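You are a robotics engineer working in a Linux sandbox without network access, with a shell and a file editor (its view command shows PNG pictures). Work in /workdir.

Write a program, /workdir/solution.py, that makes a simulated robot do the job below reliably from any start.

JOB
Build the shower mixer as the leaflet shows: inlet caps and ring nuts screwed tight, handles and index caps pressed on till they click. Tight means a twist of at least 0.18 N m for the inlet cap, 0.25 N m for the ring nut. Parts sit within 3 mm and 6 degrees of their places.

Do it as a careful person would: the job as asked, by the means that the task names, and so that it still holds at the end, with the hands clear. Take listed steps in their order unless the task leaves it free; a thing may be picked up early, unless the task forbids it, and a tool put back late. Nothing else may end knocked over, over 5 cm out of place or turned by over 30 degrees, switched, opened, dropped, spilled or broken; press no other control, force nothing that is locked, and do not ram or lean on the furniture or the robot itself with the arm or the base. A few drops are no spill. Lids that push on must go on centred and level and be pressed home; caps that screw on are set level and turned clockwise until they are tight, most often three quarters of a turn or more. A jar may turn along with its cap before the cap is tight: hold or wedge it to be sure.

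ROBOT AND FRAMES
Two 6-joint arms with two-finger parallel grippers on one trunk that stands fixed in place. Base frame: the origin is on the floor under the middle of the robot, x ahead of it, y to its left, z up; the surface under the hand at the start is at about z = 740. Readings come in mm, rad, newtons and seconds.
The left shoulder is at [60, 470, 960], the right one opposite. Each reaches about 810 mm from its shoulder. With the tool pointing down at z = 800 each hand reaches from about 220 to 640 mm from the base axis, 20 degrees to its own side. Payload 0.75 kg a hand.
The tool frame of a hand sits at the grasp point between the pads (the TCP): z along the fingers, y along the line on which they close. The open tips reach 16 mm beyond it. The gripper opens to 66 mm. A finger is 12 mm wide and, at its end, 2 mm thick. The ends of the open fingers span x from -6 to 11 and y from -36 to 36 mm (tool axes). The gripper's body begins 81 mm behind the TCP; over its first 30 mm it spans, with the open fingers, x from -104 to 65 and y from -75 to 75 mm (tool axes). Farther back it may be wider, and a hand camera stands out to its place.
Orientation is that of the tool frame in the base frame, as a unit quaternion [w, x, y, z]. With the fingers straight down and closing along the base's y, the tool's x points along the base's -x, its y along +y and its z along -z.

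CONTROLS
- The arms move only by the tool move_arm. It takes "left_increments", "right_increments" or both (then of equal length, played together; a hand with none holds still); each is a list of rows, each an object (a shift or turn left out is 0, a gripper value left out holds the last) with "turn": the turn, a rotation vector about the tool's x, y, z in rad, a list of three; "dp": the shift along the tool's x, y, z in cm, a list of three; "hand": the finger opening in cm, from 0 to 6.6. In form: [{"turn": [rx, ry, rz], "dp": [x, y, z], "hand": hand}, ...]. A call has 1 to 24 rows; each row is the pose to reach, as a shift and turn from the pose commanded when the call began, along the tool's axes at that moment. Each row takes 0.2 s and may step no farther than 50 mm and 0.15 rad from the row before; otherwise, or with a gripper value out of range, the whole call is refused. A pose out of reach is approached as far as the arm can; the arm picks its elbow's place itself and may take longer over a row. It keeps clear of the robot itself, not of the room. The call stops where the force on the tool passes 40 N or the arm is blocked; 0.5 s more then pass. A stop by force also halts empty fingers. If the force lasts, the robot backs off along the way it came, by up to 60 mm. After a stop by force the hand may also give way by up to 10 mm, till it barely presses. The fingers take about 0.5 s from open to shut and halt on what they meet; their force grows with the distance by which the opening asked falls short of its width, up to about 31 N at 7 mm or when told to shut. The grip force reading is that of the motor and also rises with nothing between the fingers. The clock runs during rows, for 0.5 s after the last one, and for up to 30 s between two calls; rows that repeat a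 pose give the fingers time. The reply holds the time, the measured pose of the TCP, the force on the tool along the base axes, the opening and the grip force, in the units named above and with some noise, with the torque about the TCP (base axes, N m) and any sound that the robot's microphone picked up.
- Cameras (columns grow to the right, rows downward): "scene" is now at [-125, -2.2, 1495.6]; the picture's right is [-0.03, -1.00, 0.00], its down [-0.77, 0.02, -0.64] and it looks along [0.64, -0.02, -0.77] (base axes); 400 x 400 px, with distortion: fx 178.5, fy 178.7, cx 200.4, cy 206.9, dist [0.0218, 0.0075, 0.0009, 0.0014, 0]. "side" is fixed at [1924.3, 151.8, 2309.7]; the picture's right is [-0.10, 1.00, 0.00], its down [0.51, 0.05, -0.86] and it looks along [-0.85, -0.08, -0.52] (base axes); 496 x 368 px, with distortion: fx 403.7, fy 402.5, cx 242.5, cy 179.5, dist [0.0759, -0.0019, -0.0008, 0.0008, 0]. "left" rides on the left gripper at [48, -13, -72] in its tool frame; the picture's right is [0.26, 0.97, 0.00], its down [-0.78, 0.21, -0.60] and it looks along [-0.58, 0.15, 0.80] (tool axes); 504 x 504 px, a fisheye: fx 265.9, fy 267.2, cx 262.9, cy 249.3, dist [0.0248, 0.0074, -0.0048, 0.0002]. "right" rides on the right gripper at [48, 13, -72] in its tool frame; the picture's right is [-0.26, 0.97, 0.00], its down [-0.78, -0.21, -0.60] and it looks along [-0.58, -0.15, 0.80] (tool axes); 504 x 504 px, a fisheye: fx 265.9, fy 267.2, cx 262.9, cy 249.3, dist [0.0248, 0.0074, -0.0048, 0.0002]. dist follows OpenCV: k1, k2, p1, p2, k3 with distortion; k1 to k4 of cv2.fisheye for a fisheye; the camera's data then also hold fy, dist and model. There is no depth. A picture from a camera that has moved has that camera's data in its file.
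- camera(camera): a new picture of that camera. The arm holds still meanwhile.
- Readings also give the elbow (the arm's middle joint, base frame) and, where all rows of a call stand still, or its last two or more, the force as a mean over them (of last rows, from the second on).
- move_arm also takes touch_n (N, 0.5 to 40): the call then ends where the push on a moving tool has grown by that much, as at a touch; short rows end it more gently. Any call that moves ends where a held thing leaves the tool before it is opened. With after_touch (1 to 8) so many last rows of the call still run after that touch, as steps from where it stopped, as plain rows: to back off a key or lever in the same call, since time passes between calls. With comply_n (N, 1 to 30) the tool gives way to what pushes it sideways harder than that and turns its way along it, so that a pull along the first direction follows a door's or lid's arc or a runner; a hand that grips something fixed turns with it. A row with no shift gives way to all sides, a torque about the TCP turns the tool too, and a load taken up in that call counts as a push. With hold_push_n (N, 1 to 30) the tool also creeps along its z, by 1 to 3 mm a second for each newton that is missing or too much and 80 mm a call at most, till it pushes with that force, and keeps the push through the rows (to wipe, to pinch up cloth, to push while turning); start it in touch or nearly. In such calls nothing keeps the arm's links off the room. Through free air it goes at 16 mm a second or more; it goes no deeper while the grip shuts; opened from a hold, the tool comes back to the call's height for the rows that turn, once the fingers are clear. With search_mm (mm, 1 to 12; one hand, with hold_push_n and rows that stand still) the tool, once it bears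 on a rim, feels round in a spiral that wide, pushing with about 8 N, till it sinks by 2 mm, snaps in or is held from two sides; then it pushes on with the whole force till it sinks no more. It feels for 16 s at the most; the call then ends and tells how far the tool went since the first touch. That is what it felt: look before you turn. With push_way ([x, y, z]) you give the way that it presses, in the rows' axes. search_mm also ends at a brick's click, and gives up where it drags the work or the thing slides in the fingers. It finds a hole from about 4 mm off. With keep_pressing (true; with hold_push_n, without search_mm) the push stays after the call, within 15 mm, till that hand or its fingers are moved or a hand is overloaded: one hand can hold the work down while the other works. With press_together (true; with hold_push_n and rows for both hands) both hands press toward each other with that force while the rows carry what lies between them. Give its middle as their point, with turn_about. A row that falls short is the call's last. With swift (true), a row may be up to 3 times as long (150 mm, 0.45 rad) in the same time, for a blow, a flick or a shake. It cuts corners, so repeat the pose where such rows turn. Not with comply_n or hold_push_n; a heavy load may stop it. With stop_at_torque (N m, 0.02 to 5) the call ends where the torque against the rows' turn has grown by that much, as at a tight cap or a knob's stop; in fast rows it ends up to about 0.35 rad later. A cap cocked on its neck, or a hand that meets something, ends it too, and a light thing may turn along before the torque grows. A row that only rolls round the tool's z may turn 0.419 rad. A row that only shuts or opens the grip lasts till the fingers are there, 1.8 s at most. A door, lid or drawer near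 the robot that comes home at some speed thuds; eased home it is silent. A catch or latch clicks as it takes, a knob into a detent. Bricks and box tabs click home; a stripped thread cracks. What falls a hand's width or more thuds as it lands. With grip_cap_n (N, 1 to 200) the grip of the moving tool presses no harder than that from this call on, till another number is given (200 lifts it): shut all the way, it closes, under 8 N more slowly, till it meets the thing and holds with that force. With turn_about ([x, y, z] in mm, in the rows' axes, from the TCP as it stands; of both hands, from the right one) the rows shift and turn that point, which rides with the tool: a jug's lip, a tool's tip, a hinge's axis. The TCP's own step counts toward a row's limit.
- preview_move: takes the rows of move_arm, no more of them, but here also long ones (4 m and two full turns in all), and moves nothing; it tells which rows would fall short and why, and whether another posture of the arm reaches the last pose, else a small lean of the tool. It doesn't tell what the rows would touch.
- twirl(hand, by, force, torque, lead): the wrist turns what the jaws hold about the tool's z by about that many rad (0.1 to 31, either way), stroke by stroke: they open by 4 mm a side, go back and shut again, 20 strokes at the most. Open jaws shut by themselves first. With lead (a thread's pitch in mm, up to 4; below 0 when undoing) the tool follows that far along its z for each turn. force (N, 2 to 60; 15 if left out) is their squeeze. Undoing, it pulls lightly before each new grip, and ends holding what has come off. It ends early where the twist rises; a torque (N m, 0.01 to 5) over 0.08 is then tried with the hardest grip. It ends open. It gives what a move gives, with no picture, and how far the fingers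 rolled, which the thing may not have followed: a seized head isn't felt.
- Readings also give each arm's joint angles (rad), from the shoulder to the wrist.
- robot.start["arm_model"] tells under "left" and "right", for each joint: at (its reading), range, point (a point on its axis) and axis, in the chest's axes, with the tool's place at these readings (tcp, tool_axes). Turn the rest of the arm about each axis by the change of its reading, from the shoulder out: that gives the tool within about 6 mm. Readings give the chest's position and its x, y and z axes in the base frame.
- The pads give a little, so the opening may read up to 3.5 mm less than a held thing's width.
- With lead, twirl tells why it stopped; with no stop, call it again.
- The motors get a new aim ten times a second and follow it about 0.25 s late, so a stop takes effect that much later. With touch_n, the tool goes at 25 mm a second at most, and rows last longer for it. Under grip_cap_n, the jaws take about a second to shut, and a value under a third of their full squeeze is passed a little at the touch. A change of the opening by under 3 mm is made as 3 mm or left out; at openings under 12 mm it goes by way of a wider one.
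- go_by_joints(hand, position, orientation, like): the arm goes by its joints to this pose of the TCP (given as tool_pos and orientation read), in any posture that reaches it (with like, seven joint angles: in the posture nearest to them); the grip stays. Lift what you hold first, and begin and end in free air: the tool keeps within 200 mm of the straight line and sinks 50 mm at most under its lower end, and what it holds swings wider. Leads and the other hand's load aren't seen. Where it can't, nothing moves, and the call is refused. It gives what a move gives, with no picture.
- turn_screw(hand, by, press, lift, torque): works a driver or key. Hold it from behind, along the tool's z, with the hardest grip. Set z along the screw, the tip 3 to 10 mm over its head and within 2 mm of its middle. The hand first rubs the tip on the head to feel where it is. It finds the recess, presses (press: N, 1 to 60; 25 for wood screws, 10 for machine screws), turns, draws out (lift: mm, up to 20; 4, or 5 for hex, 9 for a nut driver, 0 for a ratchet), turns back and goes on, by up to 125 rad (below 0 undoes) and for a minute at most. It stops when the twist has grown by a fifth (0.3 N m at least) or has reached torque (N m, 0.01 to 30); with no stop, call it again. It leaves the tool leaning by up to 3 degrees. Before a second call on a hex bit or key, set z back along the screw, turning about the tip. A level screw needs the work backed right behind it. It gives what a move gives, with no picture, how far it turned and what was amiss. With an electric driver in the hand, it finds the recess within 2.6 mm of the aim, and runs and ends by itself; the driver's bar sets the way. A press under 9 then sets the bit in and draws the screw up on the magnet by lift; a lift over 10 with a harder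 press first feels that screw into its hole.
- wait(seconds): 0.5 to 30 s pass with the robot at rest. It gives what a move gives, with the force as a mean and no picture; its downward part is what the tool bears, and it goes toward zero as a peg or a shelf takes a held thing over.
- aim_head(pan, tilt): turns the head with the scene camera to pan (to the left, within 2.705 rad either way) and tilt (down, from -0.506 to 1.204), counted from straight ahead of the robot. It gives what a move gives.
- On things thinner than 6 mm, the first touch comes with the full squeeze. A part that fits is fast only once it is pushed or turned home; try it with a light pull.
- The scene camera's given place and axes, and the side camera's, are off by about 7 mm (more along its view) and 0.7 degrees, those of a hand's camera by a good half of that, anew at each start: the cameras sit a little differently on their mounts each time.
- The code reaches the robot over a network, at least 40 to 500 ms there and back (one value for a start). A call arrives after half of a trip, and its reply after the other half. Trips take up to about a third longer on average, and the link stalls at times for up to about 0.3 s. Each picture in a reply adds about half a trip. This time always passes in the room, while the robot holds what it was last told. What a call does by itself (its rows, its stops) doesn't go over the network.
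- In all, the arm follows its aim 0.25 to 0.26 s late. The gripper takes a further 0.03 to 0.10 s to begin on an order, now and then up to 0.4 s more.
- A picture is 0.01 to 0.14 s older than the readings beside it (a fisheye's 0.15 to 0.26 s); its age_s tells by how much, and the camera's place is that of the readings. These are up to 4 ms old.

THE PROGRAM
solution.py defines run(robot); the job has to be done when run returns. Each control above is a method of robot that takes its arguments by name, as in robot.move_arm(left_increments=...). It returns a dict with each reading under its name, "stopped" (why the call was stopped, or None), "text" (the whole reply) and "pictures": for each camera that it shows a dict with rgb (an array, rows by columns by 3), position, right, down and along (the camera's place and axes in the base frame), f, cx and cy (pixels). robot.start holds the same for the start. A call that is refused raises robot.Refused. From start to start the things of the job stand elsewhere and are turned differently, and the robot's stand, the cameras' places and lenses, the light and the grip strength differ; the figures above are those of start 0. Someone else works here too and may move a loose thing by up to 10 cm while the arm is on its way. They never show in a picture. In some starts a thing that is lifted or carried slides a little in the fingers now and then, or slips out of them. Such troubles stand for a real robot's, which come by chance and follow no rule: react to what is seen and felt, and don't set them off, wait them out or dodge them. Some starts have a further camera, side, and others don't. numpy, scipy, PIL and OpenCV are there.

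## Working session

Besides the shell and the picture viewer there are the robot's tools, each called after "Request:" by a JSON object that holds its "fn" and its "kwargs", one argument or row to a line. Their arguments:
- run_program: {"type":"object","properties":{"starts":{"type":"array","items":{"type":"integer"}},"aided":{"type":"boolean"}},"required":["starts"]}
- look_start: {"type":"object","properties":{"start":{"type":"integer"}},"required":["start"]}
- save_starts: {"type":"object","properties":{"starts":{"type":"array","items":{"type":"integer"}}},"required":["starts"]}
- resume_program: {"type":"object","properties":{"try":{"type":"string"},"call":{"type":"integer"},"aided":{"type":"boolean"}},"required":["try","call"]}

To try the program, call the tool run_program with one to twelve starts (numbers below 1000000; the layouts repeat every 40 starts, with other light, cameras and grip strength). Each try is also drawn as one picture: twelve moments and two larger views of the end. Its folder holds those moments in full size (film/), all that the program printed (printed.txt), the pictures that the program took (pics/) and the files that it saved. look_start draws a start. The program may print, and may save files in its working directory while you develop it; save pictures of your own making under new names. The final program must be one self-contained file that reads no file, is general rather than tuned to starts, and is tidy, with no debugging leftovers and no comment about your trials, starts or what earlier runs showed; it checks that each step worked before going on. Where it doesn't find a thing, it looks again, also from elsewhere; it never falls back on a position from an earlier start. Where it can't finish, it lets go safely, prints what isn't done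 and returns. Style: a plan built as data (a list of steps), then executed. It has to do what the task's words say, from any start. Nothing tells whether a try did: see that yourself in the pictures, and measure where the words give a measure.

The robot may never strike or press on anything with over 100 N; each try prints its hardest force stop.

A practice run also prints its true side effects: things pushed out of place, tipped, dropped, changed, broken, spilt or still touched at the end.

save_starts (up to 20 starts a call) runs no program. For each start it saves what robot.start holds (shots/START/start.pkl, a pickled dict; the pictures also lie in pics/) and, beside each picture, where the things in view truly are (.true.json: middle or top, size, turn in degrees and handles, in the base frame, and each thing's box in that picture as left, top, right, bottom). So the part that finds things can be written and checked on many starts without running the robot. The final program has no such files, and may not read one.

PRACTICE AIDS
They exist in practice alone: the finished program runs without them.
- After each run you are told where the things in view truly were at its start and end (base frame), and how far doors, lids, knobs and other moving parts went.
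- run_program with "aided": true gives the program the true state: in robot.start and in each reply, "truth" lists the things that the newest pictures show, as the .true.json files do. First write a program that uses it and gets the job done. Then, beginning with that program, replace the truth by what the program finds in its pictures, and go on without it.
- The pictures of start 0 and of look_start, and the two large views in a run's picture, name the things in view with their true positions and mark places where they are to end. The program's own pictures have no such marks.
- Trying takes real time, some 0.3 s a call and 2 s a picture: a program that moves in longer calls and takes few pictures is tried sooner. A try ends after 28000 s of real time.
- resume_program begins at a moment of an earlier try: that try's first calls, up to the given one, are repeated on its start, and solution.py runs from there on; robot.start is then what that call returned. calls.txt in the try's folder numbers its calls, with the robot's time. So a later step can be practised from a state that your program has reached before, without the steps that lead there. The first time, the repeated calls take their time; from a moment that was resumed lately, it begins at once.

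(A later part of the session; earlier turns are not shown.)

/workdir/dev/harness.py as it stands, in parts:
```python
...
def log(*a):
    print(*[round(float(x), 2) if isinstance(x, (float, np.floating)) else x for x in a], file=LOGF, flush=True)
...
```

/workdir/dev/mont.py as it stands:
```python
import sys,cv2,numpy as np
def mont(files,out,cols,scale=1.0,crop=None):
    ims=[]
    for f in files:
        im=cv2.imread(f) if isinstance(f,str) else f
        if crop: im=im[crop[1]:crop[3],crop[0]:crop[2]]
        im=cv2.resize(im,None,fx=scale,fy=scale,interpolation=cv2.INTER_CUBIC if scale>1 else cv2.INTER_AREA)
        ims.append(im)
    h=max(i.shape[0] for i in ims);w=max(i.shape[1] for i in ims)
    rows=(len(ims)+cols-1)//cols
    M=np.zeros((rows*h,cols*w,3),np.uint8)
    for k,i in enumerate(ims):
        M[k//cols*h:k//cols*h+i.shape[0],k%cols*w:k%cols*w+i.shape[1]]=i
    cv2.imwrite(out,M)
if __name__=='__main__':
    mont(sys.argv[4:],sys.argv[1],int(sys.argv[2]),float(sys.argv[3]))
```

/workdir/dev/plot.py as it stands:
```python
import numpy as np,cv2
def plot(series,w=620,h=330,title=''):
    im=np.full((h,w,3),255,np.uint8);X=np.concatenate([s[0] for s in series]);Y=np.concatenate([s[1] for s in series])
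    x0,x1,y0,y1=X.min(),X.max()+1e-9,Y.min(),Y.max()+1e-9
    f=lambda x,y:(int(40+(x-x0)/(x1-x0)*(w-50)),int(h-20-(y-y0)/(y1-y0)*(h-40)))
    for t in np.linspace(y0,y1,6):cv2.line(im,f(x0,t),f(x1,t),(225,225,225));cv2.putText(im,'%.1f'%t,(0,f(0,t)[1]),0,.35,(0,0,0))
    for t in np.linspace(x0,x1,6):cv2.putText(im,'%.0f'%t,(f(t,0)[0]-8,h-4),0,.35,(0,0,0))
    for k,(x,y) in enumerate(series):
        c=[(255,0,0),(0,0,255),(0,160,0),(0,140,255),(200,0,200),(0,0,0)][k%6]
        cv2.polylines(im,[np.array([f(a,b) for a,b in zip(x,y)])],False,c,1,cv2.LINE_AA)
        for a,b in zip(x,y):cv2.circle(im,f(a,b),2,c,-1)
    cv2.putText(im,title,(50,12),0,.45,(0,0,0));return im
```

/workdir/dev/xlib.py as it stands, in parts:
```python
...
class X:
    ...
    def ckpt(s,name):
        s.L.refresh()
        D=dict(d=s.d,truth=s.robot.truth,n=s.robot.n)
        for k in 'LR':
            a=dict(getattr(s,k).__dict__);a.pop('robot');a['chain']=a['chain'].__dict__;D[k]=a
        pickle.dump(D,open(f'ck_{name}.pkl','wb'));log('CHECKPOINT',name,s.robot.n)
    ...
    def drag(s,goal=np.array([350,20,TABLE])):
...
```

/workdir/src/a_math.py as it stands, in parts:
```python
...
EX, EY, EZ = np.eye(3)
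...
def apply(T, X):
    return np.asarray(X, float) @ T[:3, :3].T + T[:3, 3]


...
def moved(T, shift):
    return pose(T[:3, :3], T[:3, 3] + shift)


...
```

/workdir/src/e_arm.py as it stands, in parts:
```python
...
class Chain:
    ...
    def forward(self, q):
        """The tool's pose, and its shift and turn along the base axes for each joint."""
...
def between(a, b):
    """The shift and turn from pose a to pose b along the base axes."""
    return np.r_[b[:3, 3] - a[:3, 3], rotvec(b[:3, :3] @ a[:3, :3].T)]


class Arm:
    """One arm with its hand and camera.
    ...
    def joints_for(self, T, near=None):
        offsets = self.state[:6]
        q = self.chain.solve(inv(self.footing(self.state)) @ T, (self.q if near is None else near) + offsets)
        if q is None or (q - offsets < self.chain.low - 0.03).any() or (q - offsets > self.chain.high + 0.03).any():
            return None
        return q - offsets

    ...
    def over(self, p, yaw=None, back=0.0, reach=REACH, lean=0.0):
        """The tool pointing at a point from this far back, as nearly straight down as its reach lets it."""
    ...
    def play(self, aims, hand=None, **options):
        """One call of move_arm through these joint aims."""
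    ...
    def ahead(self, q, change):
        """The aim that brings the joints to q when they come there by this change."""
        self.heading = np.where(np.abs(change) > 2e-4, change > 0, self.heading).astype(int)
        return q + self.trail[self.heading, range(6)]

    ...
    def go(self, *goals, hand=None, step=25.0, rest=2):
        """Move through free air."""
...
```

```bash
cd /workdir && cat dev/harness.py dev/xlib.py dev/x3.py dev/x4.py dev/build.sh dev/common.py
```

```text
import pickle, time
np.set_printoptions(suppress=True, linewidth=200, precision=2)
LOGF = open('log.txt', 'w'); SHOTS = []; TAG = ['']
def log(*a):
    print(*[round(float(x), 2) if isinstance(x, (float, np.floating)) else x for x in a], file=LOGF, flush=True)
class Rec:
    def __init__(s, robot): s.r = robot; s.start = robot.start; s.Refused = robot.Refused; s.n = 0; s.truth = {}; s.note(robot.start)
    def note(s, r):
        s.last = r
        seen = {}
        for t in r.get('truth') or []: seen.setdefault(t['name'], []).append(t)
        for k, v in seen.items():
            old = [o for o in s.truth.get(k, []) if all(norm(np.array(o['centre']) - t['centre']) > 30 for t in v)] if len(v) < 2 and k in ('mesh strainer','inlet cap','ring nut','chrome sleeve') else []
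            s.truth[k] = v + old[:2 - len(v)]
    def __getattr__(s, name):
        f = getattr(s.r, name)
        def g(**kw):
            s.n += 1; r = f(**kw); s.note(r)
            if name != 'camera':
                extra = [l for l in r['text'].split('\n') if not l.startswith(('clock', 'left', 'right', 'chest', 'head'))]
                if extra or r['stopped']: log('   call', s.n, name, {k: v for k, v in kw.items() if 'increments' not in k}, '|', ' / '.join(extra))
            return r
        return g
_look = Arm.look
def _rec_look(self):
    v = _look(self)
    SHOTS.append(dict(pic=self.robot.last['pictures'][self.side], truth=self.robot.last.get('truth'), view=v, arm=self, mount=self.mount, side=self.side, tag=TAG[0], call=self.robot.n))
    return v
Arm.look = _rec_look
def dump():
    out = []
    for s in SHOTS:
        v = s['view']; out.append(dict(pic=s['pic'], truth=s['truth'], pose=v.pose, gap=v.gap, white=v.white, mount=s['arm'].mount, side=s['side'], tag=s['tag'], call=s['call'], q=v.q, fits=s.get('fits',[])))
    pickle.dump(out, open('shots.pkl', 'wb'))
def true_pose(t): return flat_pose(t['centre'][0], t['centre'][1], t['foot_top_z'][0], math.radians(t['yaw']))
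def run(robot):
    try: main(Rec(robot))
    except Exception:
        import traceback; log(traceback.format_exc()); print(traceback.format_exc()[-400:])
    dump()
PAD=np.array([3.1,0,16.])
def home(A): return pose(DOWN,(300,A.way*340,960))
def upright(W,z=None,about=(0,0,0)):
    T=flat_pose(0,0,0,yaw_of(W));T[:3,3]=apply(W,about)-T[:3,:3]@about
    if z is not None:T[2,3]=z
    return T
class X:
    def __init__(s,robot):
        s.robot=robot
        if 'arm_model' in robot.start and robot.start['clock']<0.1:
            s.L,s.R=Arm(robot,'left'),Arm(robot,'right');s.d={}
        else:
            D=pickle.load(open(RESUME,'rb'));s.d=D['d'];robot.truth=D['truth'];robot.n=D['n']
            for k in 'LR':
                A=Arm.__new__(Arm);A.__dict__.update(D[k]);A.robot=robot;c=Chain.__new__(Chain);c.__dict__.update(A.chain);A.chain=c;setattr(s,k,A)
    def ckpt(s,name):
        s.L.refresh()
        D=dict(d=s.d,truth=s.robot.truth,n=s.robot.n)
        for k in 'LR':
            a=dict(getattr(s,k).__dict__);a.pop('robot');a['chain']=a['chain'].__dict__;D[k]=a
        pickle.dump(D,open(f'ck_{name}.pkl','wb'));log('CHECKPOINT',name,s.robot.n)
    def tr(s,name,near=None):
        t=min(s.robot.truth[name],key=lambda t:0 if near is None else norm(np.array(t['centre'][:2])-near[:2]));return t
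    def rel(s,name,at):
        B=true_pose(s.tr('mixer body'));t=s.tr(name,apply(B,(*at,0)))
        return f"{name}: off {apply(inv(B),t['centre'])[:2]-at} z {np.array(t['foot_top_z'])-740} tilt {t['tilt']} yaw {t['yaw']} body {B[:2,3]} {math.degrees(yaw_of(B)):.0f}"
    def calib(s,A,W):
        A.forget_body(W)
        for yaw,back,lean,dx in((0,130,0,0),(1.1,120,0.0,10),(0.3,100,0.35,0),(-1.1,120,0.1,-10),(-0.3,90,0,0)):
            p=W[:3,3]+[dx,0,35]
            A.go(A.over(p,A.bearing(p)+yaw,back,570,lean));TAG[0]='cal';v=A.look()
            f=search_body(v);c=A.calibrate(v,f);W=upright(v.pose@f.pose,TABLE)
        log(A.side,'cal',f.support,c,W[:3,3],np.degrees(yaw_of(W)),np.degrees(A.state[:6]))
        s.d[A.side]=W;s.d['off'+A.side]=(W[:3,3]-true_pose(s.tr('mixer body'))[:3,3])*[1,1,0]
        return W
    def first(s,A):
        A.go(pose(rot(EZ*-A.way*0.6)@DOWN,(380,A.way*110,930)))
        v=A.look();A.find_fingers(v);f=search_body(v);return upright(v.pose@f.pose,TABLE)
    def drag(s,goal=np.array([350,20,TABLE])):
        for A in(s.L,s.R):A.go(home(A),hand=OPEN)
        W=s.first(s.L)
        _,side,w=min((norm(apply(W,(w*42,0,0))-A.shoulder),A.side,w) for A in(s.L,s.R) for w in(-1,1))
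        A=s.L if side=='left' else s.R
        if A is s.R:s.L.go(home(s.L));W=s.first(A)
        W=s.calib(A,W);TAG[0]='drag'
        for k in range(3):
            d=goal-W[:3,3]
            if norm(d)<25:break
            p=apply(W,(w*42,0,TOWER_TOP));G=A.over(p,None,0);rm=(16.3+(12.9 if w<0 else 10.95))/2
            side=min((-1,1),key=lambda e:abs(np.cross(p+e*rm*G[:3,1]-W[:3,3],d)[2]))
            G=pose(G[:3,:3],p+side*rm*G[:3,1]-EZ*9-G[:3,0]*[1,1,0]*4.5*math.hypot(*G[:2,2]))@pose(None,-PAD)
            A.go(moved(G,EZ*40),hand=22);v=A.look();f=search_body(v);W2=upright(v.pose@f.pose);G=moved(G,apply(W2,(w*42,0,TOWER_TOP))-p)
            A.go(moved(G,EZ*14));A.settle(moved(G,EZ*14),1,2,0.02,tries=5);A.go(G,step=6);A.look();log('in',between(A.tool,G)[:3])
            A.grip(0,6);log('grip',A.gap,A.force)
            try:
                for k in(0.5,1):
                    G2=moved(G,d*[k,k*k,0]+unit(d)*20);A.follow(A.route([G2],10,0.1));A.look();log('drag',A.gap,A.force,between(A.tool,G2)[:3],s.tr('mixer body'))
            except Trouble as e:log(e)
            A.relax();A.grip(18);A.go(moved(A.tool,EZ*30),step=8);A.go(A.over(goal+EZ*35,None,130),hand=OPEN)
            v=A.look();W=upright(v.pose@search_body(v).pose,TABLE);log('now',W[:3,3],s.tr('mixer body'))
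        if A is s.R:s.calib(A,W);A.go(home(A));s.first(s.L)
        s.calib(s.L,W);s.L.go(home(s.L))
        if A is s.L:s.first(s.R);s.calib(s.R,W);s.R.go(home(s.R))

    def find(s,A,name,near):
        K=KINDS[name];t=s.tr(name,near);T=true_pose(t);T[:3,3]+=s.d['off'+A.side]
        p=T[:3,3]+EZ*K.height;G=A.over(p,None,55,lean=0.2 if A.stretch(A.over(p))>450 else 0);G[2,3]=max(G[2,3],835 if A is s.L else 815)
        A.go(moved(A.tool,EZ*max(0,860-A.tool[2,3])),moved(G,EZ*20),G,hand=OPEN);TAG[0]='find '+name;v=A.look()
        grid=square_grid(*[np.arange(-20,20,1.5)]*2);sc,_=scan(v,K.shape,T,grid);T=moved(T,grid[sc.argmax()])
        f=v.fit(K.shape,inv(v.pose)@T,loose([5,5,1],[.003,.003,.05 if name=='cover plate' else .001]),(2,1.5,1,1));P=upright(v.pose@f.pose)
        log('find',name,sc.max(),f.support,P[:3,3]);return P
    def pick(s,A,name,near,lean=0,x=3.1,hold=None):
        K=KINDS[name];P=s.find(A,name,near);p=P[:3,3]+EZ*(hold or K.hold)
        G=A.over(p,None,16,lean=lean)@pose(None,(-x,0,0));up=moved(G,EZ*(K.height-(hold or K.hold)+8))
        A.go(moved(up,EZ*10),hand=min(66,2*K.radius+16));A.go(up);A.go(G,step=6);A.settle(G,0.8,0.8,0.02,tries=6)
        H=inv(A.tool)@P;H[1,3]=0;log('grasp miss',between(A.tool,G)[:3])
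        A.grip(0,5);A.go(moved(A.tool,EZ*25),moved(A.tool,EZ*(850-A.tool[2,3])));TAG[0]='held '+name
        v=A.look();H2=s.held(A,v,name,H);log('held gap',A.gap,twist(inv(H)@H2)*[1,1,1,57,57,57]);return H2
    def held(s,A,v,name,H):
        K=KINDS[name];c=pose(None,(0,0,K.hold))
        Ad=np.eye(6);Ad[0,4]=K.hold;Ad[1,3]=-K.hold
        f=v.fit(K.shape,inv(A.mount)@H,Ad.T@loose(1.5,[.03,.03,.03 if name=='cover plate' else .001])@Ad,(4,3,2,1.5,1,1));SHOTS[-1]['fits']=SHOTS[-1].get('fits',[])+[(name,f.pose)]
        log('   held fit',f.support,f.count);return A.mount@f.pose
    def body(s,A,v,W):
        f=v.fit(BODY,inv(v.pose)@W,loose([4,4,1],[.004,.004,.04]),(4,3,2,1.2,.8,.8));SHOTS[-1]['fits']=SHOTS[-1].get('fits',[])+[('body',f.pose)]
        W2=upright(v.pose@f.pose,about=(0,0,50));log('   body fit',f.support,f.count,between(W,W2)*[1,1,1,57,57,57]);s.d[A.side]=W2;return W2
    def aim_for(s,A,H,p,yaw=None):
        """tool pose that holds the part upright with its foot at p"""
        Rt=rot(EZ*(A.bearing(p) if yaw is None else yaw))@DOWN
        u=H[:3,2];R=turn_between(Rt@u,EZ)@Rt
        return pose(R,p-R@H[:3,3])
    def bring(s,A,name,H,at,z,gap=2.0):
        W=s.d[A.side];TAG[0]='bring '+name
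        G=s.aim_for(A,H,apply(W,(*at,max(z+25,s.d.get('top',58)+12))));A.go(moved(G,EZ*max(10,850-G[2,3])),G)
        for k in range(2):
            v=A.look();H=s.held(A,v,name,H);v.in_front=[(KINDS[name].shape,inv(A.mount)@H)];W=s.body(A,v,W)
            G=s.aim_for(A,H,apply(W,(*at,z+(10 if k==0 else gap))));A.go(G,step=8)
        m=A.settle(G,0.5,1.0,0.015,H[:3,3],tries=10);log('settled',m,between(A.tool@H,G@H)[:3])
        return H,W
    def where(s,A,H,W,at):
        P=inv(W)@A.tool@H;return f"foot {P[:3,3]-[*at,0]} tilt {np.degrees(P[:2,2])} F {A.force}"
    def press(s,A,force,rows=5,**o):
        way=inv(A.commanded)@A.chain.forward(A.aim+A.joints_for(moved(A.tool,-EZ*5))-A.q)[0]
        r=A.play([A.aim]*rows,hold_push_n=force,push_way=unit(way[:3,3]).tolist(),**o);return r
def main(robot):
    x=X(robot);x.drag();x.ckpt('dragged')
RESUME='/workdir/runs/010_start3/ck_dragged.pkl'
def main(robot):
    x=X(robot);A=x.L
    for near,at in(((465,300),(0,47)),((465,500),(0,-47))):
        n='mesh strainer';H=x.pick(A,n,np.array(near));H,W=x.bring(A,n,H,at,NECK_TOP);A.look();log(x.rel(n,at),x.where(A,H,W,at))
        x.ckpt('s%d'%at[1])
        r=x.press(A,5,search_mm=3);log(r['text'][-300:].replace('\n','/') if 0 else '',x.where(A,H,W,at),(A.q-A.aim)*1e3);TAG[0]='pressed';A.look();log(x.rel(n,at))
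        A.grip(24);A.look();log(x.rel(n,at));A.resync();A.go(moved(A.tool,EZ*50));A.look();log(x.rel(n,at))
#!/bin/bash
cd /workdir; cat src/[a-z]_*.py dev/harness.py "$@" > solution.py; python3 -m py_compile solution.py; rm -rf __pycache__
import sys,pickle,glob,json,time,os
sys.path.insert(0,'/workdir/dev')
def _load(names):
    for f in names: exec(compile(open(f).read(),f,'exec'),globals())
_load(sorted(glob.glob('/workdir/src/[a-z]_*.py')))
from mont import mont
np.set_printoptions(suppress=True,linewidth=200,precision=2)
def pics(run):
    out=[]
    for k,e in pickle.load(open(f'/workdir/runs/{run}/log.pkl','rb')):
        if k=='pic':
            p=dict(list(e['reply']['pictures'].values())[0]);p['truth']=e['reply'].get('truth');p['last']=e['last'];p['tag']=e['tag'];p['side']=e['side'];out.append(p)
    return out
def truth(start,name):
    T={}
    for f in glob.glob(f'/workdir/shots/{start}/pics/*.true.json'):
        for t in json.load(open(f))['things']:
            if t['name']==name:T[tuple(t['centre'])]=flat_pose(t['centre'][0],t['centre'][1],t['foot_top_z'][0],np.radians(t['yaw']))
    return list(T.values())
def draw(view,items,box=None,s=3,gamma=1,flip=False):
    if box is None: box=(0,0,view.raw.shape[1],view.raw.shape[0])
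    elif box=='auto':
        uv=np.vstack([view.outline(sh,T)[1] for sh,T in items]+[np.zeros((0,2))])
        if len(uv)==0: uv=np.array([[100,100],[400,400]])
        lo=np.maximum(uv.min(0)-15,0).astype(int);hi=(uv.max(0)+15).astype(int);box=(*lo,*hi)
        if s>20: s=s/max(hi-lo)
    im=(255*(view.raw[box[1]:box[3],box[0]:box[2],::-1]/255.)**gamma).astype(np.uint8)
    im=cv2.resize(im,None,fx=s,fy=s,interpolation=cv2.INTER_CUBIC)
    for sh,T in items:
        X,uv,n,w,ids,place,h=view.peaks(sh,T,3)
        if not len(X):continue
        vote=(h*np.exp(-0.5*(place/0.8)**2)).max(1)
        for u,v in zip(uv,vote):
            cv2.circle(im,tuple(np.rint(((u-box[:2]+.5)*s-.5)*8).astype(int).tolist()),8,(0,255,0) if v>0.35 else (255,0,255),-1,cv2.LINE_AA,3)
    return im
def grid(p,box,s,name=None,gamma=1):
    im=cv2.resize((255*(p['rgb'][box[1]:box[3],box[0]:box[2],::-1]/255.)**gamma).astype(np.uint8),None,fx=s,fy=s,interpolation=cv2.INTER_CUBIC)
    if name:cv2.imwrite(name,im)
    return im
def shots(run):
    out=pickle.load(open(f'/workdir/runs/{run}/shots.pkl','rb'))
    return out
def mkview(s):
    v=View(s['pic'],s['white']);v.pose=s['pose'];v.gap=s['gap'];v.q=s['q'];v.mount=s['mount'];v.bare=v.blind.copy();v.blind|=finger_mask(v,s['mount'],s['gap']);return v
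def tpose(t): return flat_pose(t['centre'][0],t['centre'][1],t['foot_top_z'][0],np.radians(t['yaw']))
```

```bash
cd /workdir && cat runs/011_start3/log.txt; tail -70 runs/011_start3/calls.txt | cut -c1-200 | head -50; ls runs/011_start3 runs/011_start3/film
```

```text
find mesh strainer 0.9 0.78 [470.83 304.18 744.37]
grasp miss [-0.52  0.26 -1.26]
   held fit 0.89 30
held gap 11.8 [-0.7  -0.16  0.03  0.06  0.67 -0.  ]
   held fit 0.89 30
   body fit 0.59 749 [-0.7   0.16 -0.05  0.    0.   -0.08]
   held fit 0.75 30
   body fit 0.58 670 [ 0.13  0.06 -0.19  0.    0.    0.  ]
settled 2.14 [-0.04  2.14 -5.29]
mesh strainer: off [0.24 2.04] z [47. 70.] tilt 1 yaw -128.0 body [367.  10.] 160 foot [-0.79  1.99 47.44] tilt [-0.33 -0.33] F [-5.8  8.4 -4. ]
CHECKPOINT s47 130
   call 131 move_arm {'hold_push_n': 5, 'push_way': [0.008851024844623303, -0.008023537710769288, 0.9999286385544732], 'search_mm': 3} | the left tool went since the first touch: [3.9, -5.6, -5.8] / stopped in row 5 (left hand): it sank and bears again, or is held from two sides; the commanded pose is now the measured one
 foot [-13.77  11.8   34.54] tilt [ 2.16 -2.42] F [ 0.6 -0.8  1. ] [0. 0. 0. 0. 0. 0.]
mesh strainer: off [-11.38  10.58] z [37. 62.] tilt 14 yaw -136.0 body [367.  10.] 160
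mesh strainer: off [-52.84  92.33] z [ 0. 22.] tilt 180 yaw 130.0 body [367.  10.] 160
mesh strainer: off [-52.84  92.33] z [ 0. 22.] tilt 180 yaw 130.0 body [367.  10.] 160
find mesh strainer 0.92 0.84 [471.32 359.47 744.27]
grasp miss [-0.   -0.27  0.14]
   held fit 0.88 28
held gap 11.8 [-0.36  0.09  0.27 -0.32  0.54 -0.  ]
   held fit 0.73 28
   body fit 0.58 560 [ 0.41 -0.45 -0.03  0.    0.   -0.  ]
   held fit 0.73 26
   body fit 0.61 553 [ 0.01 -0.19  0.22  0.    0.   -0.1 ]
settled 0.22 [-0.2   0.09 -0.83]
mesh strainer: off [ 1.3  -0.42] z [43. 66.] tilt 2 yaw -127.0 body [367.  10.] 160 foot [-0.22  0.01 42.98] tilt [-0.03  0.13] F [-3.3  3.8  1.8]
CHECKPOINT s-47 159
   call 160 move_arm {'hold_push_n': 5, 'push_way': [-0.03138397831433346, -0.011820439124929392, 0.9994375033605947], 'search_mm': 3} | the left tool went since the first touch: [-0.3, 0.9, -10.4] / stopped in row 5 (left hand): it sank and bears again, or is held from two sides; the commanded pose is now the measured one
 foot [-2.08  0.27 27.76] tilt [ 0.48 -0.24] F [-4.9  4.9  0.3] [0. 0. 0. 0. 0. 0.]
mesh strainer: off [0.01 0.18] z [28. 50.] tilt 1 yaw -128.0 body [367.  10.] 160
mesh strainer: off [0.01 0.18] z [28. 50.] tilt 0 yaw -128.0 body [367.  10.] 160
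mesh strainer: off [0.01 0.18] z [28. 50.] tilt 0 yaw -128.0 body [367.  10.] 160
96 144.1 s move_arm
97 144.2 s camera
98 148.7 s move_arm
99 149.8 s wait
100 153.0 s move_arm
101 153.0 s camera
102 154.5 s move_arm
103 155.7 s move_arm
104 157.2 s move_arm
105 158.2 s move_arm
106 159.2 s move_arm
107 160.3 s move_arm
108 161.3 s move_arm
109 162.2 s move_arm
110 163.2 s move_arm
111 165.4 s move_arm
112 166.9 s move_arm
113 167.0 s camera
114 171.2 s move_arm
115 171.3 s camera
116 172.9 s move_arm
117 173.0 s camera
118 174.5 s move_arm
119 175.4 s move_arm
120 176.4 s move_arm
121 177.3 s move_arm
122 178.3 s move_arm
123 179.4 s move_arm
124 180.3 s move_arm
125 181.3 s move_arm
126 182.3 s move_arm
127 183.2 s move_arm
128 184.2 s move_arm
129 184.2 s camera
130 185.3 s wait
131 203.9 s move_arm
132 203.9 s camera
133 205.5 s move_arm
134 205.6 s camera
135 207.0 s move_arm
136 207.1 s camera
137 212.1 s move_arm
138 212.2 s camera
139 213.6 s move_arm
140 214.8 s move_arm
141 216.3 s move_arm
142 217.3 s move_arm
143 218.3 s move_arm
144 219.4 s move_arm
145 220.4 s move_arm
runs/011_start3:
calls.txt
ck_s-47.pkl
ck_s47.pkl
film
film.png
log.txt
pics
printed.txt
shots.pkl
solution.py

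runs/011_start3/film:
00_0s.png
01_18s.png
02_37s.png
03_49s.png
04_68s.png
05_86s.png
06_103s.png
07_125s.png
08_149s.png
09_167s.png
10_215s.png
11_244s.png
```

View /workdir/start0/pics/000_scene.png

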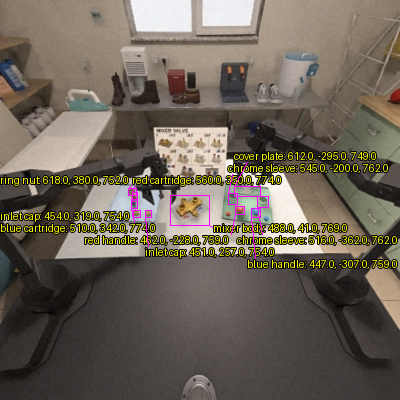

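```bash
cd /workdir && python3 - <<'E'
import re
s=open('dev/harness.py').read()
s=s.replace("def dump():\n","""PLAYS = []
_play = Arm.play
def _rec_play(self, aims, hand=None, **o):
    r = _play(self, aims, hand, **o)
    PLAYS.append(dict(side=self.side, aims=np.array(aims), q=self.q.copy(), F=self.force.copy(), M=np.array(r[self.side + '_moment']), J=self.chain.forward(self.q)[1], tool=self.tool, tag=TAG[0], call=self.robot.n, stopped=r['stopped'], gap=self.gap, o=o, clock=r['clock']))
    return r
Arm.play = _rec_play
def dump():
    pickle.dump(PLAYS, open('plays.pkl', 'wb'))
""")
open('dev/harness.py','w').write(s)
E
cat > dev/x3.py <<'E'
def main(robot):
    x=X(robot);x.drag();x.ckpt('dragged')
    A=x.L;W=x.d['left'];G=A.over(apply(W,(0,47,80)))
    A.go(moved(G,EZ*40));A.go(G,step=8)
    q0=A.joints_for(G)
    for name,d,n in(('down',[0,0,15],3),('diag',[6,6,15],3),('slow',[6,6,15],10)):
        q1=A.joints_for(moved(G,np.array(d,float)));TAG[0]='rep '+name
        a1=A.ahead(q1,q1-q0);a0=A.ahead(q0,q0-q1)
        for k in range(8):
            e=max(0,k-3)*0.001
            A.play(list(np.linspace(A.aim,a1,3)[1:]));A.play(list(np.linspace(a1,a0+e,n+1)[1:])+[a0+e]*2)
            log(name,e*1e3,(A.q-q0)*1e3,between(G,A.tool)[:3])
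        log('moves',(q0-q1)*1e3)
    q1=q0+0.02;TAG[0]='rep joint'
    a1=A.ahead(q1,q1-q0);a0=A.ahead(q0,q0-q1)
    for k in range(10):
        e=max(0,k-3)*0.001
        A.play(list(np.linspace(A.aim,a1,3)[1:]));A.play([a0+e]*3)
        log('joint',e*1e3,(A.q-q0)*1e3,between(G,A.tool)[:3])
E
dev/build.sh dev/xlib.py dev/x3.py
```

```text
(no output)
```

Request:
{"fn": "run_program", "kwargs": {
  "starts": [3,8,16],
  "aided": true
}}

```text
start 3: the program ran to its end; ended at 207 s after 130 calls; force stops 0; side effects: none; picture: runs/012_start3/film.png
truly, at the start (base frame, mm): mixer body middle [565.0, -39.0, 769.0], turned 154.0 degrees; mesh strainer middle [465.0, 365.0, 755.0], turned -90.0 degrees; red cartridge middle [539.0, 284.0, 774.0], turned 75.0 degrees; chrome sleeve middle [536.0, -230.0, 762.0], turned -94.0 degrees; mesh strainer middle [465.0, 310.0, 755.0], turned -90.0 degrees; blue cartridge middle [511.0, 240.0, 774.0], turned 160.0 degrees; chrome sleeve middle [526.0, -393.0, 762.0], turned -94.0 degrees; cover plate middle [614.0, -317.0, 749.0], turned -94.0 degrees; inlet cap middle [465.0, 255.0, 754.0], turned -90.0 degrees; ring nut middle [625.0, 325.0, 752.0], turned -90.0 degrees; red handle middle [457.0, -267.0, 759.0], turned -94.0 degrees; red index cap middle [432.0, -207.0, 749.0], turned -94.0 degrees; inlet cap middle [465.0, 193.0, 754.0], turned -90.0 degrees; ring nut middle [625.0, 235.0, 752.0], turned -90.0 degrees; blue handle middle [452.0, -347.0, 759.0], turned -94.0 degrees; blue index cap middle [420.0, -403.0, 749.0], turned -94.0 degrees
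truly, at the end (base frame, mm): mixer body middle [362.0, 11.0, 769.0], turned 157.0 degrees; red cartridge middle [539.0, 284.0, 774.0], turned 75.0 degrees; chrome sleeve middle [536.0, -230.0, 762.0], turned -94.0 degrees; blue cartridge middle [511.0, 240.0, 774.0], turned 160.0 degrees; chrome sleeve middle [526.0, -393.0, 762.0], turned -94.0 degrees; cover plate middle [614.0, -317.0, 749.0], turned -94.0 degrees; inlet cap middle [465.0, 255.0, 754.0], turned -90.0 degrees; ring nut middle [625.0, 325.0, 752.0], turned -90.0 degrees; red handle middle [457.0, -267.0, 759.0], turned -94.0 degrees; red index cap middle [432.0, -207.0, 749.0], turned -94.0 degrees; inlet cap middle [465.0, 193.0, 754.0], turned -90.0 degrees; ring nut middle [625.0, 235.0, 752.0], turned -90.0 degrees; blue handle middle [452.0, -347.0, 759.0], turned -94.0 degrees; blue index cap middle [420.0, -403.0, 749.0], turned -94.0 degrees; trim tray middle [526.0, -311.0, 746.0], turned -94.0 degrees; cartridge tray middle [550.0, 280.0, 746.0], turned -90.0 degrees

start 8: the program ran to its end; ended at 214 s after 132 calls; force stops 0; side effects: none; picture: runs/012_start8/film.png
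truly, at the start (base frame, mm): mixer body middle [553.0, -66.0, 769.0], turned 138.0 degrees; red cartridge middle [496.0, 285.0, 774.0], turned -133.0 degrees; chrome sleeve middle [547.0, -273.0, 762.0], turned -93.0 degrees; blue cartridge middle [556.0, 248.0, 774.0], turned -2.0 degrees; chrome sleeve middle [537.0, -437.0, 762.0], turned -93.0 degrees; cover plate middle [625.0, -360.0, 749.0], turned -93.0 degrees; inlet cap middle [460.0, 219.0, 754.0], turned -89.0 degrees; ring nut middle [619.0, 292.0, 752.0], turned -89.0 degrees; red handle middle [468.0, -311.0, 759.0], turned -93.0 degrees; red index cap middle [443.0, -251.0, 749.0], turned -93.0 degrees; inlet cap middle [461.0, 157.0, 754.0], turned -89.0 degrees; ring nut middle [621.0, 202.0, 752.0], turned -89.0 degrees; blue handle middle [463.0, -391.0, 759.0], turned -93.0 degrees; blue index cap middle [432.0, -447.0, 749.0], turned -93.0 degrees; trim tray middle [537.0, -355.0, 746.0], turned -93.0 degrees; cartridge tray middle [545.0, 245.0, 746.0], turned -89.0 degrees
truly, at the end (base frame, mm): mixer body middle [349.0, 15.0, 769.0], turned 142.0 degrees; red cartridge middle [496.0, 285.0, 774.0], turned -133.0 degrees; chrome sleeve middle [547.0, -273.0, 762.0], turned -93.0 degrees; blue cartridge middle [556.0, 248.0, 774.0], turned -2.0 degrees; chrome sleeve middle [537.0, -437.0, 762.0], turned -93.0 degrees; cover plate middle [625.0, -360.0, 749.0], turned -93.0 degrees; inlet cap middle [460.0, 219.0, 754.0], turned -89.0 degrees; ring nut middle [619.0, 292.0, 752.0], turned -89.0 degrees; red handle middle [468.0, -311.0, 759.0], turned -93.0 degrees; red index cap middle [443.0, -251.0, 749.0], turned -93.0 degrees; inlet cap middle [461.0, 157.0, 754.0], turned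 -89.0 degrees; ring nut middle [621.0, 202.0, 752.0], turned -89.0 degrees; blue handle middle [463.0, -391.0, 759.0], turned -93.0 degrees; blue index cap middle [432.0, -447.0, 749.0], turned -93.0 degrees; trim tray middle [537.0, -355.0, 746.0], turned -93.0 degrees; cartridge tray middle [545.0, 245.0, 746.0], turned -89.0 degrees

start 16: the program ran to its end; ended at 240 s after 144 calls; force stops 0; side effects: none; picture: runs/012_start16/film.png
truly, at the start (base frame, mm): mixer body middle [607.0, 110.0, 769.0], turned -32.0 degrees; mesh strainer middle [514.0, 468.0, 755.0], turned -94.0 degrees; red cartridge middle [620.0, 398.0, 774.0], turned 149.0 degrees; chrome sleeve middle [599.0, -136.0, 762.0], turned -97.0 degrees; mesh strainer middle [510.0, 413.0, 755.0], turned -94.0 degrees; blue cartridge middle [574.0, 385.0, 774.0], turned -9.0 degrees; chrome sleeve middle [578.0, -298.0, 762.0], turned -97.0 degrees; cover plate middle [671.0, -228.0, 749.0], turned -97.0 degrees; inlet cap middle [506.0, 358.0, 754.0], turned -94.0 degrees; ring nut middle [670.0, 417.0, 752.0], turned -94.0 degrees; red handle middle [517.0, -168.0, 759.0], turned -97.0 degrees; red index cap middle [497.0, -106.0, 749.0], turned -97.0 degrees; inlet cap middle [502.0, 296.0, 754.0], turned -94.0 degrees; ring nut middle [664.0, 327.0, 752.0], turned -94.0 degrees; blue handle middle [507.0, -247.0, 759.0], turned -97.0 degrees; blue index cap middle [472.0, -301.0, 749.0], turned -97.0 degrees
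truly, at the end (base frame, mm): mixer body middle [370.0, 22.0, 769.0], turned 3.0 degrees; red cartridge middle [620.0, 398.0, 774.0], turned 149.0 degrees; chrome sleeve middle [599.0, -136.0, 762.0], turned -97.0 degrees; blue cartridge middle [574.0, 385.0, 774.0], turned -9.0 degrees; chrome sleeve middle [578.0, -298.0, 762.0], turned -97.0 degrees; cover plate middle [671.0, -228.0, 749.0], turned -97.0 degrees; inlet cap middle [506.0, 358.0, 754.0], turned -94.0 degrees; ring nut middle [670.0, 417.0, 752.0], turned -94.0 degrees; red handle middle [517.0, -168.0, 759.0], turned -97.0 degrees; red index cap middle [497.0, -106.0, 749.0], turned -97.0 degrees; inlet cap middle [502.0, 296.0, 754.0], turned -94.0 degrees; ring nut middle [664.0, 327.0, 752.0], turned -94.0 degrees; blue handle middle [507.0, -247.0, 759.0], turned -97.0 degrees; blue index cap middle [472.0, -301.0, 749.0], turned -97.0 degrees; trim tray middle [583.0, -216.0, 746.0], turned -97.0 degrees; cartridge tray middle [593.0, 377.0, 746.0], turned -94.0 degrees
```

```bash
cd /workdir; grep -h CHECK runs/012_*/log.txt; tail -38 runs/012_start3/log.txt; tail -38 runs/012_start16/log.txt | head -18
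cat > dev/k1.py <<'E'
from common import *
for run in ('012_start3','012_start8','012_start16'):
  P=pickle.load(open(f'/workdir/runs/{run}/plays.pkl','rb'))
  for side in('left','right'):
    Q=[p for p in P if p['side']==side and not p['stopped']]
    tau=np.array([p['J'][:3].T@p['F']/1000+p['J'][3:].T@p['M'] for p in Q]);d=np.array([p['q']-p['aims'][-1] for p in Q])
    print(run,side,len(Q))
    print('  K,off,res',[ (np.polyfit(d[:,j],tau[:,j],1).round(2).tolist(),round(np.std(tau[:,j]-np.polyval(np.polyfit(d[:,j],tau[:,j],1),d[:,j])),2)) for j in range(6)])
E
cd dev; python3 k1.py
```

```text
CHECKPOINT dragged 74
CHECKPOINT dragged 60
CHECKPOINT dragged 62
CHECKPOINT dragged 60
down 0.0 [  1.9    4.4  -12.12  -4.95  -1.21  -5.26] [ 1.21 -2.46  1.07]
down 0.0 [  1.29   3.46   8.84  -4.74 -13.99  -5.3 ] [ 0.16  0.09 -4.59]
down 0.0 [ 1.22 -1.07 -3.02 -5.33 -4.85 -2.85] [ 1.21 -1.49  1.55]
down 0.0 [  1.36  -0.27 -12.3   -5.25   0.27  -2.53] [ 1.72 -2.62  3.84]
down 1.0 [  2.22   7.78 -23.13  -3.18   7.14  -0.53] [ 1.07 -3.3   2.36]
down 2.0 [ 2.72  7.4  -7.07 -3.07  4.17 -0.27] [-0.88 -0.43 -2.21]
down 3.0 [  2.76   8.77 -21.39  -3.23   8.55  -0.34] [ 0.39 -2.7   1.25]
down 4.0 [ 3.27  8.09  2.09 -2.47 -2.88  1.29] [-1.78  0.3  -5.31]
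moves [  0.05  15.82  19.89   0.01 -35.71  -0.02]
diag 0.0 [  1.91   8.6  -24.75  -4.06   8.48   8.72] [ 1.39 -3.15  2.36]
diag 0.0 [  0.23  10.06 -26.13  -4.82   7.49   6.88] [ 2.55 -2.9   1.93]
diag 0.0 [ -1.27   3.04 -14.43  -2.98   2.41   2.73] [ 2.51 -1.79  2.54]
diag 0.0 [ 1.25 -5.61  1.16 -6.39 -8.49  5.22] [ 1.51 -1.65  2.96]
diag 1.0 [-0.64 -1.8  -2.57 -4.08 -4.79  3.08] [ 1.93 -1.06  1.84]
diag 2.0 [  2.44   5.87 -10.95  -3.31  -0.69   6.71] [ 0.36 -2.23 -0.14]
diag 3.0 [ 4.23  2.02 -2.74 -1.    0.28  9.07] [-1.8  -1.42 -0.36]
diag 4.0 [ 4.96  1.18 -5.79 -1.43 -0.17 12.24] [-1.62 -2.45  1.04]
moves [ 14.26  28.98  -5.76  -0.27 -23.25  14.27]
slow 0.0 [ -0.66   3.42 -16.24  -2.95   4.3    8.41] [ 2.21 -1.99  2.85]
slow 0.0 [  1.96   3.94 -16.93  -6.72   5.2   10.17] [ 1.49 -2.32  2.76]
slow 0.0 [  1.24   4.67 -20.2   -3.13   4.71   4.88] [ 1.64 -3.17  3.31]
slow 0.0 [  1.46   2.99 -12.17  -4.83   3.17   6.45] [ 1.09 -1.76  1.88]
slow 1.0 [ -0.36   3.72 -16.95  -2.11   5.06   2.97] [ 1.91 -2.15  2.89]
slow 2.0 [  2.31   6.27 -12.48  -1.68   3.33   5.2 ] [-0.08 -1.94  0.07]
slow 3.0 [ 3.93 -1.49 -3.59 -3.01 -3.15  7.19] [-0.63 -2.37  1.95]
slow 4.0 [  4.28   9.22 -13.82  -1.41   7.04   8.51] [-1.52 -1.81 -1.27]
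moves [ 14.26  28.97  -5.74  -0.27 -23.26  14.27]
joint 0.0 [ 3.42 18.02 -3.43 -3.26 -1.27  4.89] [-1.88  0.64 -9.43]
joint 0.0 [  3.44  20.47 -12.49  -3.11  -0.85  -4.12] [-0.98 -1.06 -8.18]
joint 0.0 [ 3.72 19.94 -6.93  1.96 -0.76  1.15] [-2.66 -0.4  -9.51]
joint 0.0 [  1.27  19.24 -10.66  -1.1   -7.14  -2.13] [ 0.24 -1.48 -7.98]
joint 1.0 [  7.89  21.45 -40.45  -3.29  13.92   2.4 ] [-1.26 -5.87 -0.46]
joint 2.0 [  3.99  24.48 -11.66   3.83   7.72   1.64] [ -3.68   0.34 -10.76]
joint 3.0 [  4.45  24.47 -14.05   2.15   7.5    1.33] [ -3.3   -0.22 -10.05]
joint 4.0 [ 4.93 24.31 -8.93  3.39  7.27  4.35] [ -4.36   0.65 -11.46]
joint 5.0 [  6.81  28.69 -34.11   4.17  21.94   2.53] [-4.04 -2.54 -6.6 ]
joint 6.0 [  6.95  27.74 -16.57   7.66  18.34   2.32] [ -6.47   0.32 -11.19]
CHECKPOINT dragged 74
down 0.0 [ 1.08 -6.66  2.12 -1.99 -5.68 -1.03] [ 0.65 -1.2   2.8 ]
down 0.0 [  0.49  -7.7    2.02  -4.33 -10.83  -0.84] [ 1.93 -1.76  3.36]
down 0.0 [ 2.76 -3.61 -0.11 -2.15 -7.24  0.9 ] [ 0.35 -2.2   1.86]
down 0.0 [ 3.57  2.75 -8.11 -3.91 -5.33  1.42] [ 1.1 -3.4  0.8]
down 1.0 [ 3.04 -0.73 -6.86 -1.67 -3.69 -0.47] [ 0.84 -3.26  2.22]
down 2.0 [ 3.61  2.55 -8.76 -2.03  3.31  1.09] [-0.05 -2.4   1.07]
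down 3.0 [ 3.4  -0.48 -4.26 -0.77  1.43  0.84] [-0.57 -1.9   1.39]
down 4.0 [ 3.73 -2.82  1.71 -0.14 -2.13  0.9 ] [-1.35 -1.28  0.97]
moves [ -0.1   23.4   11.94  -0.06 -35.34   0.04]
diag 0.0 [-1.7  -5.36  1.04 -2.12 -9.85  5.75] [ 2.39 -1.18  2.43]
diag 0.0 [-3.55 -6.15 -1.27 -2.62 -8.36 -2.92] [ 3.56 -1.05  3.46]
diag 0.0 [ -2.45  -7.8    1.09  -2.29 -10.18  -2.89] [ 2.95 -1.25  3.65]
diag 0.0 [ 1.73 -3.19 -6.97 -4.    1.36  9.75] [ 1.35 -2.11  3.49]
diag 1.0 [ 3.25 -4.26  3.51 -4.31 -7.74  9.53] [-0.14 -1.29  1.21]
diag 2.0 [ 3.4  -1.9  -5.34 -2.31 -1.51  7.83] [ 0.33 -2.67  2.4 ]
diag 3.0 [ 4.23 -0.53 -2.17 -2.03 -2.81 10.33] [-0.63 -2.14  0.86]
diag 4.0 [ 5.41 -1.55 -3.11 -0.26  5.45  9.8 ] [-2.06 -1.7   1.62]
012_start3 left 80
  K,off,res [([39.74, -0.03], np.float64(0.32)), ([22.59, -0.04], np.float64(2.14)), ([129.45, 1.43], np.float64(3.23)), ([16.81, -0.02], np.float64(0.12)), ([116.88, -0.96], np.float64(2.73)), ([3.99, 0.01], np.float64(0.03))]
012_start3 right 26
  K,off,res [([156.06, -0.07], np.float64(0.37)), ([-3.14, -0.01], np.float64(2.26)), ([214.63, 1.45], np.float64(3.61)), ([45.21, 0.01], np.float64(0.28)), ([113.23, 0.11], np.float64(2.56)), ([1.9, 0.01], np.float64(0.05))]
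012_start8 left 80
  K,off,res [([62.15, -0.01], np.float64(0.3)), ([46.83, 0.17], np.float64(1.41)), ([106.76, 0.13], np.float64(2.43)), ([12.37, 0.06], np.float64(0.14)), ([124.55, -0.15], np.float64(1.87)), ([5.9, -0.01], np.float64(0.03))]
012_start8 right 28
  K,off,res [([148.51, 0.01], np.float64(0.5)), ([8.3, 0.13], np.float64(1.8)), ([141.62, 0.84], np.float64(2.94)), ([41.99, 0.34], np.float64(0.24)), ([-43.57, 0.46], np.float64(2.27)), ([3.67, 0.01], np.float64(0.04))]
012_start16 left 108
  K,off,res [([137.1, -0.01], np.float64(0.44)), ([81.81, -0.49], np.float64(1.43)), ([178.75, 1.39], np.float64(2.07)), ([43.34, 0.02], np.float64(0.23)), ([4.09, 0.18], np.float64(1.56)), ([6.54, 0.01], np.float64(0.04))]
012_start16 right 8
  K,off,res [([65.55, 0.0], np.float64(0.25)), ([-37.07, 0.84], np.float64(0.72)), ([271.04, -0.03], np.float64(2.85)), ([4.82, 0.03], np.float64(0.18)), ([-147.96, 0.99], np.float64(2.7)), ([4.14, -0.01], np.float64(0.03))]
```

```bash
cd /workdir/dev && cat > k2.py <<'E'
from common import *
P=pickle.load(open(f'/workdir/runs/012_start3/plays.pkl','rb'))
Q=[p for p in P if p['tag'].startswith('rep')][1::2]
for p in Q[:20]:
    tau=p['J'][:3].T@p['F']/1000+p['J'][3:].T@p['M']
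    d=p['q']-p['aims'][-1]
    print((d*1e3).round(1),tau.round(2),p['F'],p['M'],(p['J']@d*[1,1,1,1e3,1e3,1e3]).round(1))
print(p['J'].round(2),p['q'])
E
python3 k2.py; cat x2.py id1.py; head -40 ../runs/009_start16/log.txt
```

```text
[ -0.   -1.3 -17.3   0.1   7.4  -2.6] [ 0.39  0.03  1.39  0.17  1.37 -0.  ] [-4.6  6.7  1.5] [-0.22 -0.1  -0.01] [ 1.5 -2.7  5.8 -9.7 -5.4 -2.3]
[-0.6 -2.2  3.7  0.3 -5.4 -2.6] [-0.26 -2.72 -3.56 -0.15 -2.21  0.  ] [  6.4 -10.3   2. ] [0.19 0.09 0.01] [ 0.5 -0.2  0.2 -3.5 -1.6 -2.1]
[-0.7 -6.8 -8.2 -0.3  3.8 -0.2] [ 0.31 -2.5  -2.44  0.13 -1.13 -0.01] [ 3.  -6.3  3.1] [0.2  0.19 0.  ] [ 1.5 -1.8  6.3 -9.6 -5.7  0.6]
[ -0.6  -6.  -17.4  -0.2   8.9   0.1] [ 0.2  -2.28 -1.5  -0.08 -0.24  0.  ] [ 0.9 -2.3  3.8] [0.28 0.02 0.01] [  2.   -2.9   8.6 -12.5  -7.3   0.9]
[ -0.7   1.1 -29.3   0.9  14.8   1.1] [-0.1  -2.62 -2.28 -0.13 -0.89 -0.03] [ 3.1 -5.   3.6] [ 0.27  0.1  -0.02] [  2.3  -3.7   8.  -12.1  -5.9   2.5]
[ -1.2  -0.3 -14.2  -0.   10.8   0.4] [-0.49 -3.18 -3.05 -0.22 -1.4   0.  ] [ 4.9 -6.9  3.9] [0.24 0.13 0.01] [ 1.4 -1.   4.3 -3.2 -1.9  1.9]
[ -2.2   0.1 -29.5  -1.2  14.2  -0.7] [-0.16 -2.53 -2.08 -0.13 -0.75  0.  ] [ 2.7 -4.2  3.6] [0.24 0.08 0.01] [  3.6  -3.4   8.7 -12.7  -8.5   1.7]
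[-2.7 -1.6 -7.  -1.4  1.8 -0.1] [ 0.09 -2.36 -2.95 -0.06 -1.74 -0.04] [ 4.9 -8.8  2. ] [ 0.25  0.11 -0.03] [ 2.4 -0.6  3.  -5.3 -4.6  2.4]
[ -1.3   2.9 -18.3  -1.7  17.1  -1.1] [-0.7   2.3   5.33 -0.18  4.62 -0.01] [-10.   19.9   1.7] [0.16 0.08 0.  ] [ 1.3 -0.2  3.7  2.4 -0.7  0.4]
[ -2.9   4.4 -19.7  -2.4  16.1  -3. ] [-0.79  2.83  5.61 -0.31  4.54 -0.06] [-10.1  20.5   0.6] [ 0.03 -0.08 -0.06] [ 2.5  0.1  3.3  2.  -1.7  0.1]
[-4.4 -2.7 -8.  -0.6 11.  -7.1] [-0.65  1.1   3.27 -0.25  3.05 -0.02] [-6.  12.7  1.9] [ 0.25  0.07 -0.01] [ 2.4  1.2  3.9  0.9 -0.3 -2.4]
[ -1.9 -11.3   7.6  -4.    0.1  -4.6] [-0.03  0.69  2.85 -0.05  2.79 -0.02] [-6.3 11.1  2.3] [ 0.25  0.06 -0.01] [ 1.4  1.3  4.3 -1.  -5.1 -3.5]
[-4.8 -8.5  2.9 -2.7  2.8 -7.8] [-0.31  2.08  4.57 -0.1   3.87 -0.04] [-8.6 16.1  1.2] [ 0.21  0.08 -0.03] [ 2.8  1.8  4.1 -0.9 -3.6 -3.4]
[-2.7 -1.8 -6.5 -2.9  5.9 -5.1] [-0.18  2.74  5.42 -0.08  4.43 -0.05] [-10.2  18.6   0.8] [ 0.2   0.04 -0.04] [ 2.2  0.4  3.  -0.5 -3.6 -2.8]
[-1.9 -6.7  0.7 -1.6  5.9 -3.8] [-0.18  1.53  4.1  -0.1   3.68 -0.02] [-8.2 15.1  2. ] [ 0.25  0.05 -0.01] [ 1.1  1.1  3.6  0.9 -1.4 -2. ]
[-2.2 -8.5 -3.3 -3.   4.5 -1.6] [-0.35 -0.4   1.17 -0.05  1.61  0.01] [-2.8  6.1  2.8] [0.21 0.18 0.02] [ 2.2 -0.1  5.9 -4.9 -6.2  0.1]
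[-3.8 -2.3 -9.8 -0.6 12.9 -1.4] [-0.    1.24  3.51 -0.06  3.24 -0.05] [-7.4 13.   1.9] [ 0.26  0.06 -0.04] [ 2.1  1.   4.2  1.1 -0.1  2.7]
[ -1.2  -1.8 -10.5  -4.3  13.8   0.3] [-0.3   1.79  4.69 -0.07  4.21 -0.03] [-9.4 17.5  2.1] [ 0.22  0.11 -0.02] [ 1.4  0.6  4.1  3.5 -3.   1.2]
[ -1.9  -1.  -13.7  -0.7  13.3  -5. ] [-0.39  1.81  3.75 -0.04  3.18  0.02] [-6.8 13.1  0.8] [0.19 0.14 0.03] [ 1.6 -0.2  4.6 -0.7 -1.4 -2.8]
[-1.7 -2.7 -5.7 -2.4 11.8 -3.4] [-0.73  2.33  4.88 -0.15  4.12  0.01] [-8.5 17.3  1.1] [0.22 0.16 0.02] [ 1.   1.2  3.3  4.3 -0.5 -1.8]
[[-501.5   -68.26 -124.93 -171.68  -96.3     0.02]
 [-287.61  122.19  223.64  -94.51  174.97    0.03]
 [  -0.   -578.08 -295.18   -6.35   -0.51    0.  ]
 [   0.      0.87    0.87   -0.48    0.88   -0.03]
 [   0.      0.49    0.49    0.86    0.48   -0.01]
 [  -1.      0.      0.      0.19    0.03    1.  ]] [ 1.06  0.99  0.78 -0.03  1.38 -0.02]
def home(A): return pose(DOWN,(300,A.way*340,960))
def main(robot):
    L,R=Arm(robot,'left'),Arm(robot,'right')
    for A in(L,R):A.go(home(A),hand=OPEN)
    A=L;A.go(A.over(np.array([370,60,850.])));D=[]
    a=A.aim.copy();sg=np.array([1,1,-1,1,1,1])
    def step(d,n=1):
        a[:]+=d;A.play([a.copy()]*n);D.append((a.copy(),A.q.copy(),np.array(A.reply['left_joint angles'])[JOINTS],A.reply['clock']))
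    for k in range(60):step(sg*0.001)
    for k in range(10):step(0)
    for k in range(70):step(-sg*0.001)
    for k in range(25):step(sg*0.003)
    for k in range(25):step(-sg*0.003)
    pickle.dump(D,open('id.pkl','wb'))
from common import *
from plot import plot
D=pickle.load(open('../runs/009_start16/id.pkl','rb'));a=np.array([d[0] for d in D]);q=np.array([d[1] for d in D])
mont([plot([((a[s,j]-a[0,j])*1e3,(q[s,j]-a[0,j])*1e3) for s in(slice(0,70),slice(70,140),slice(140,165),slice(165,190))],title=str(j)) for j in range(6)],'m.png',3)
```

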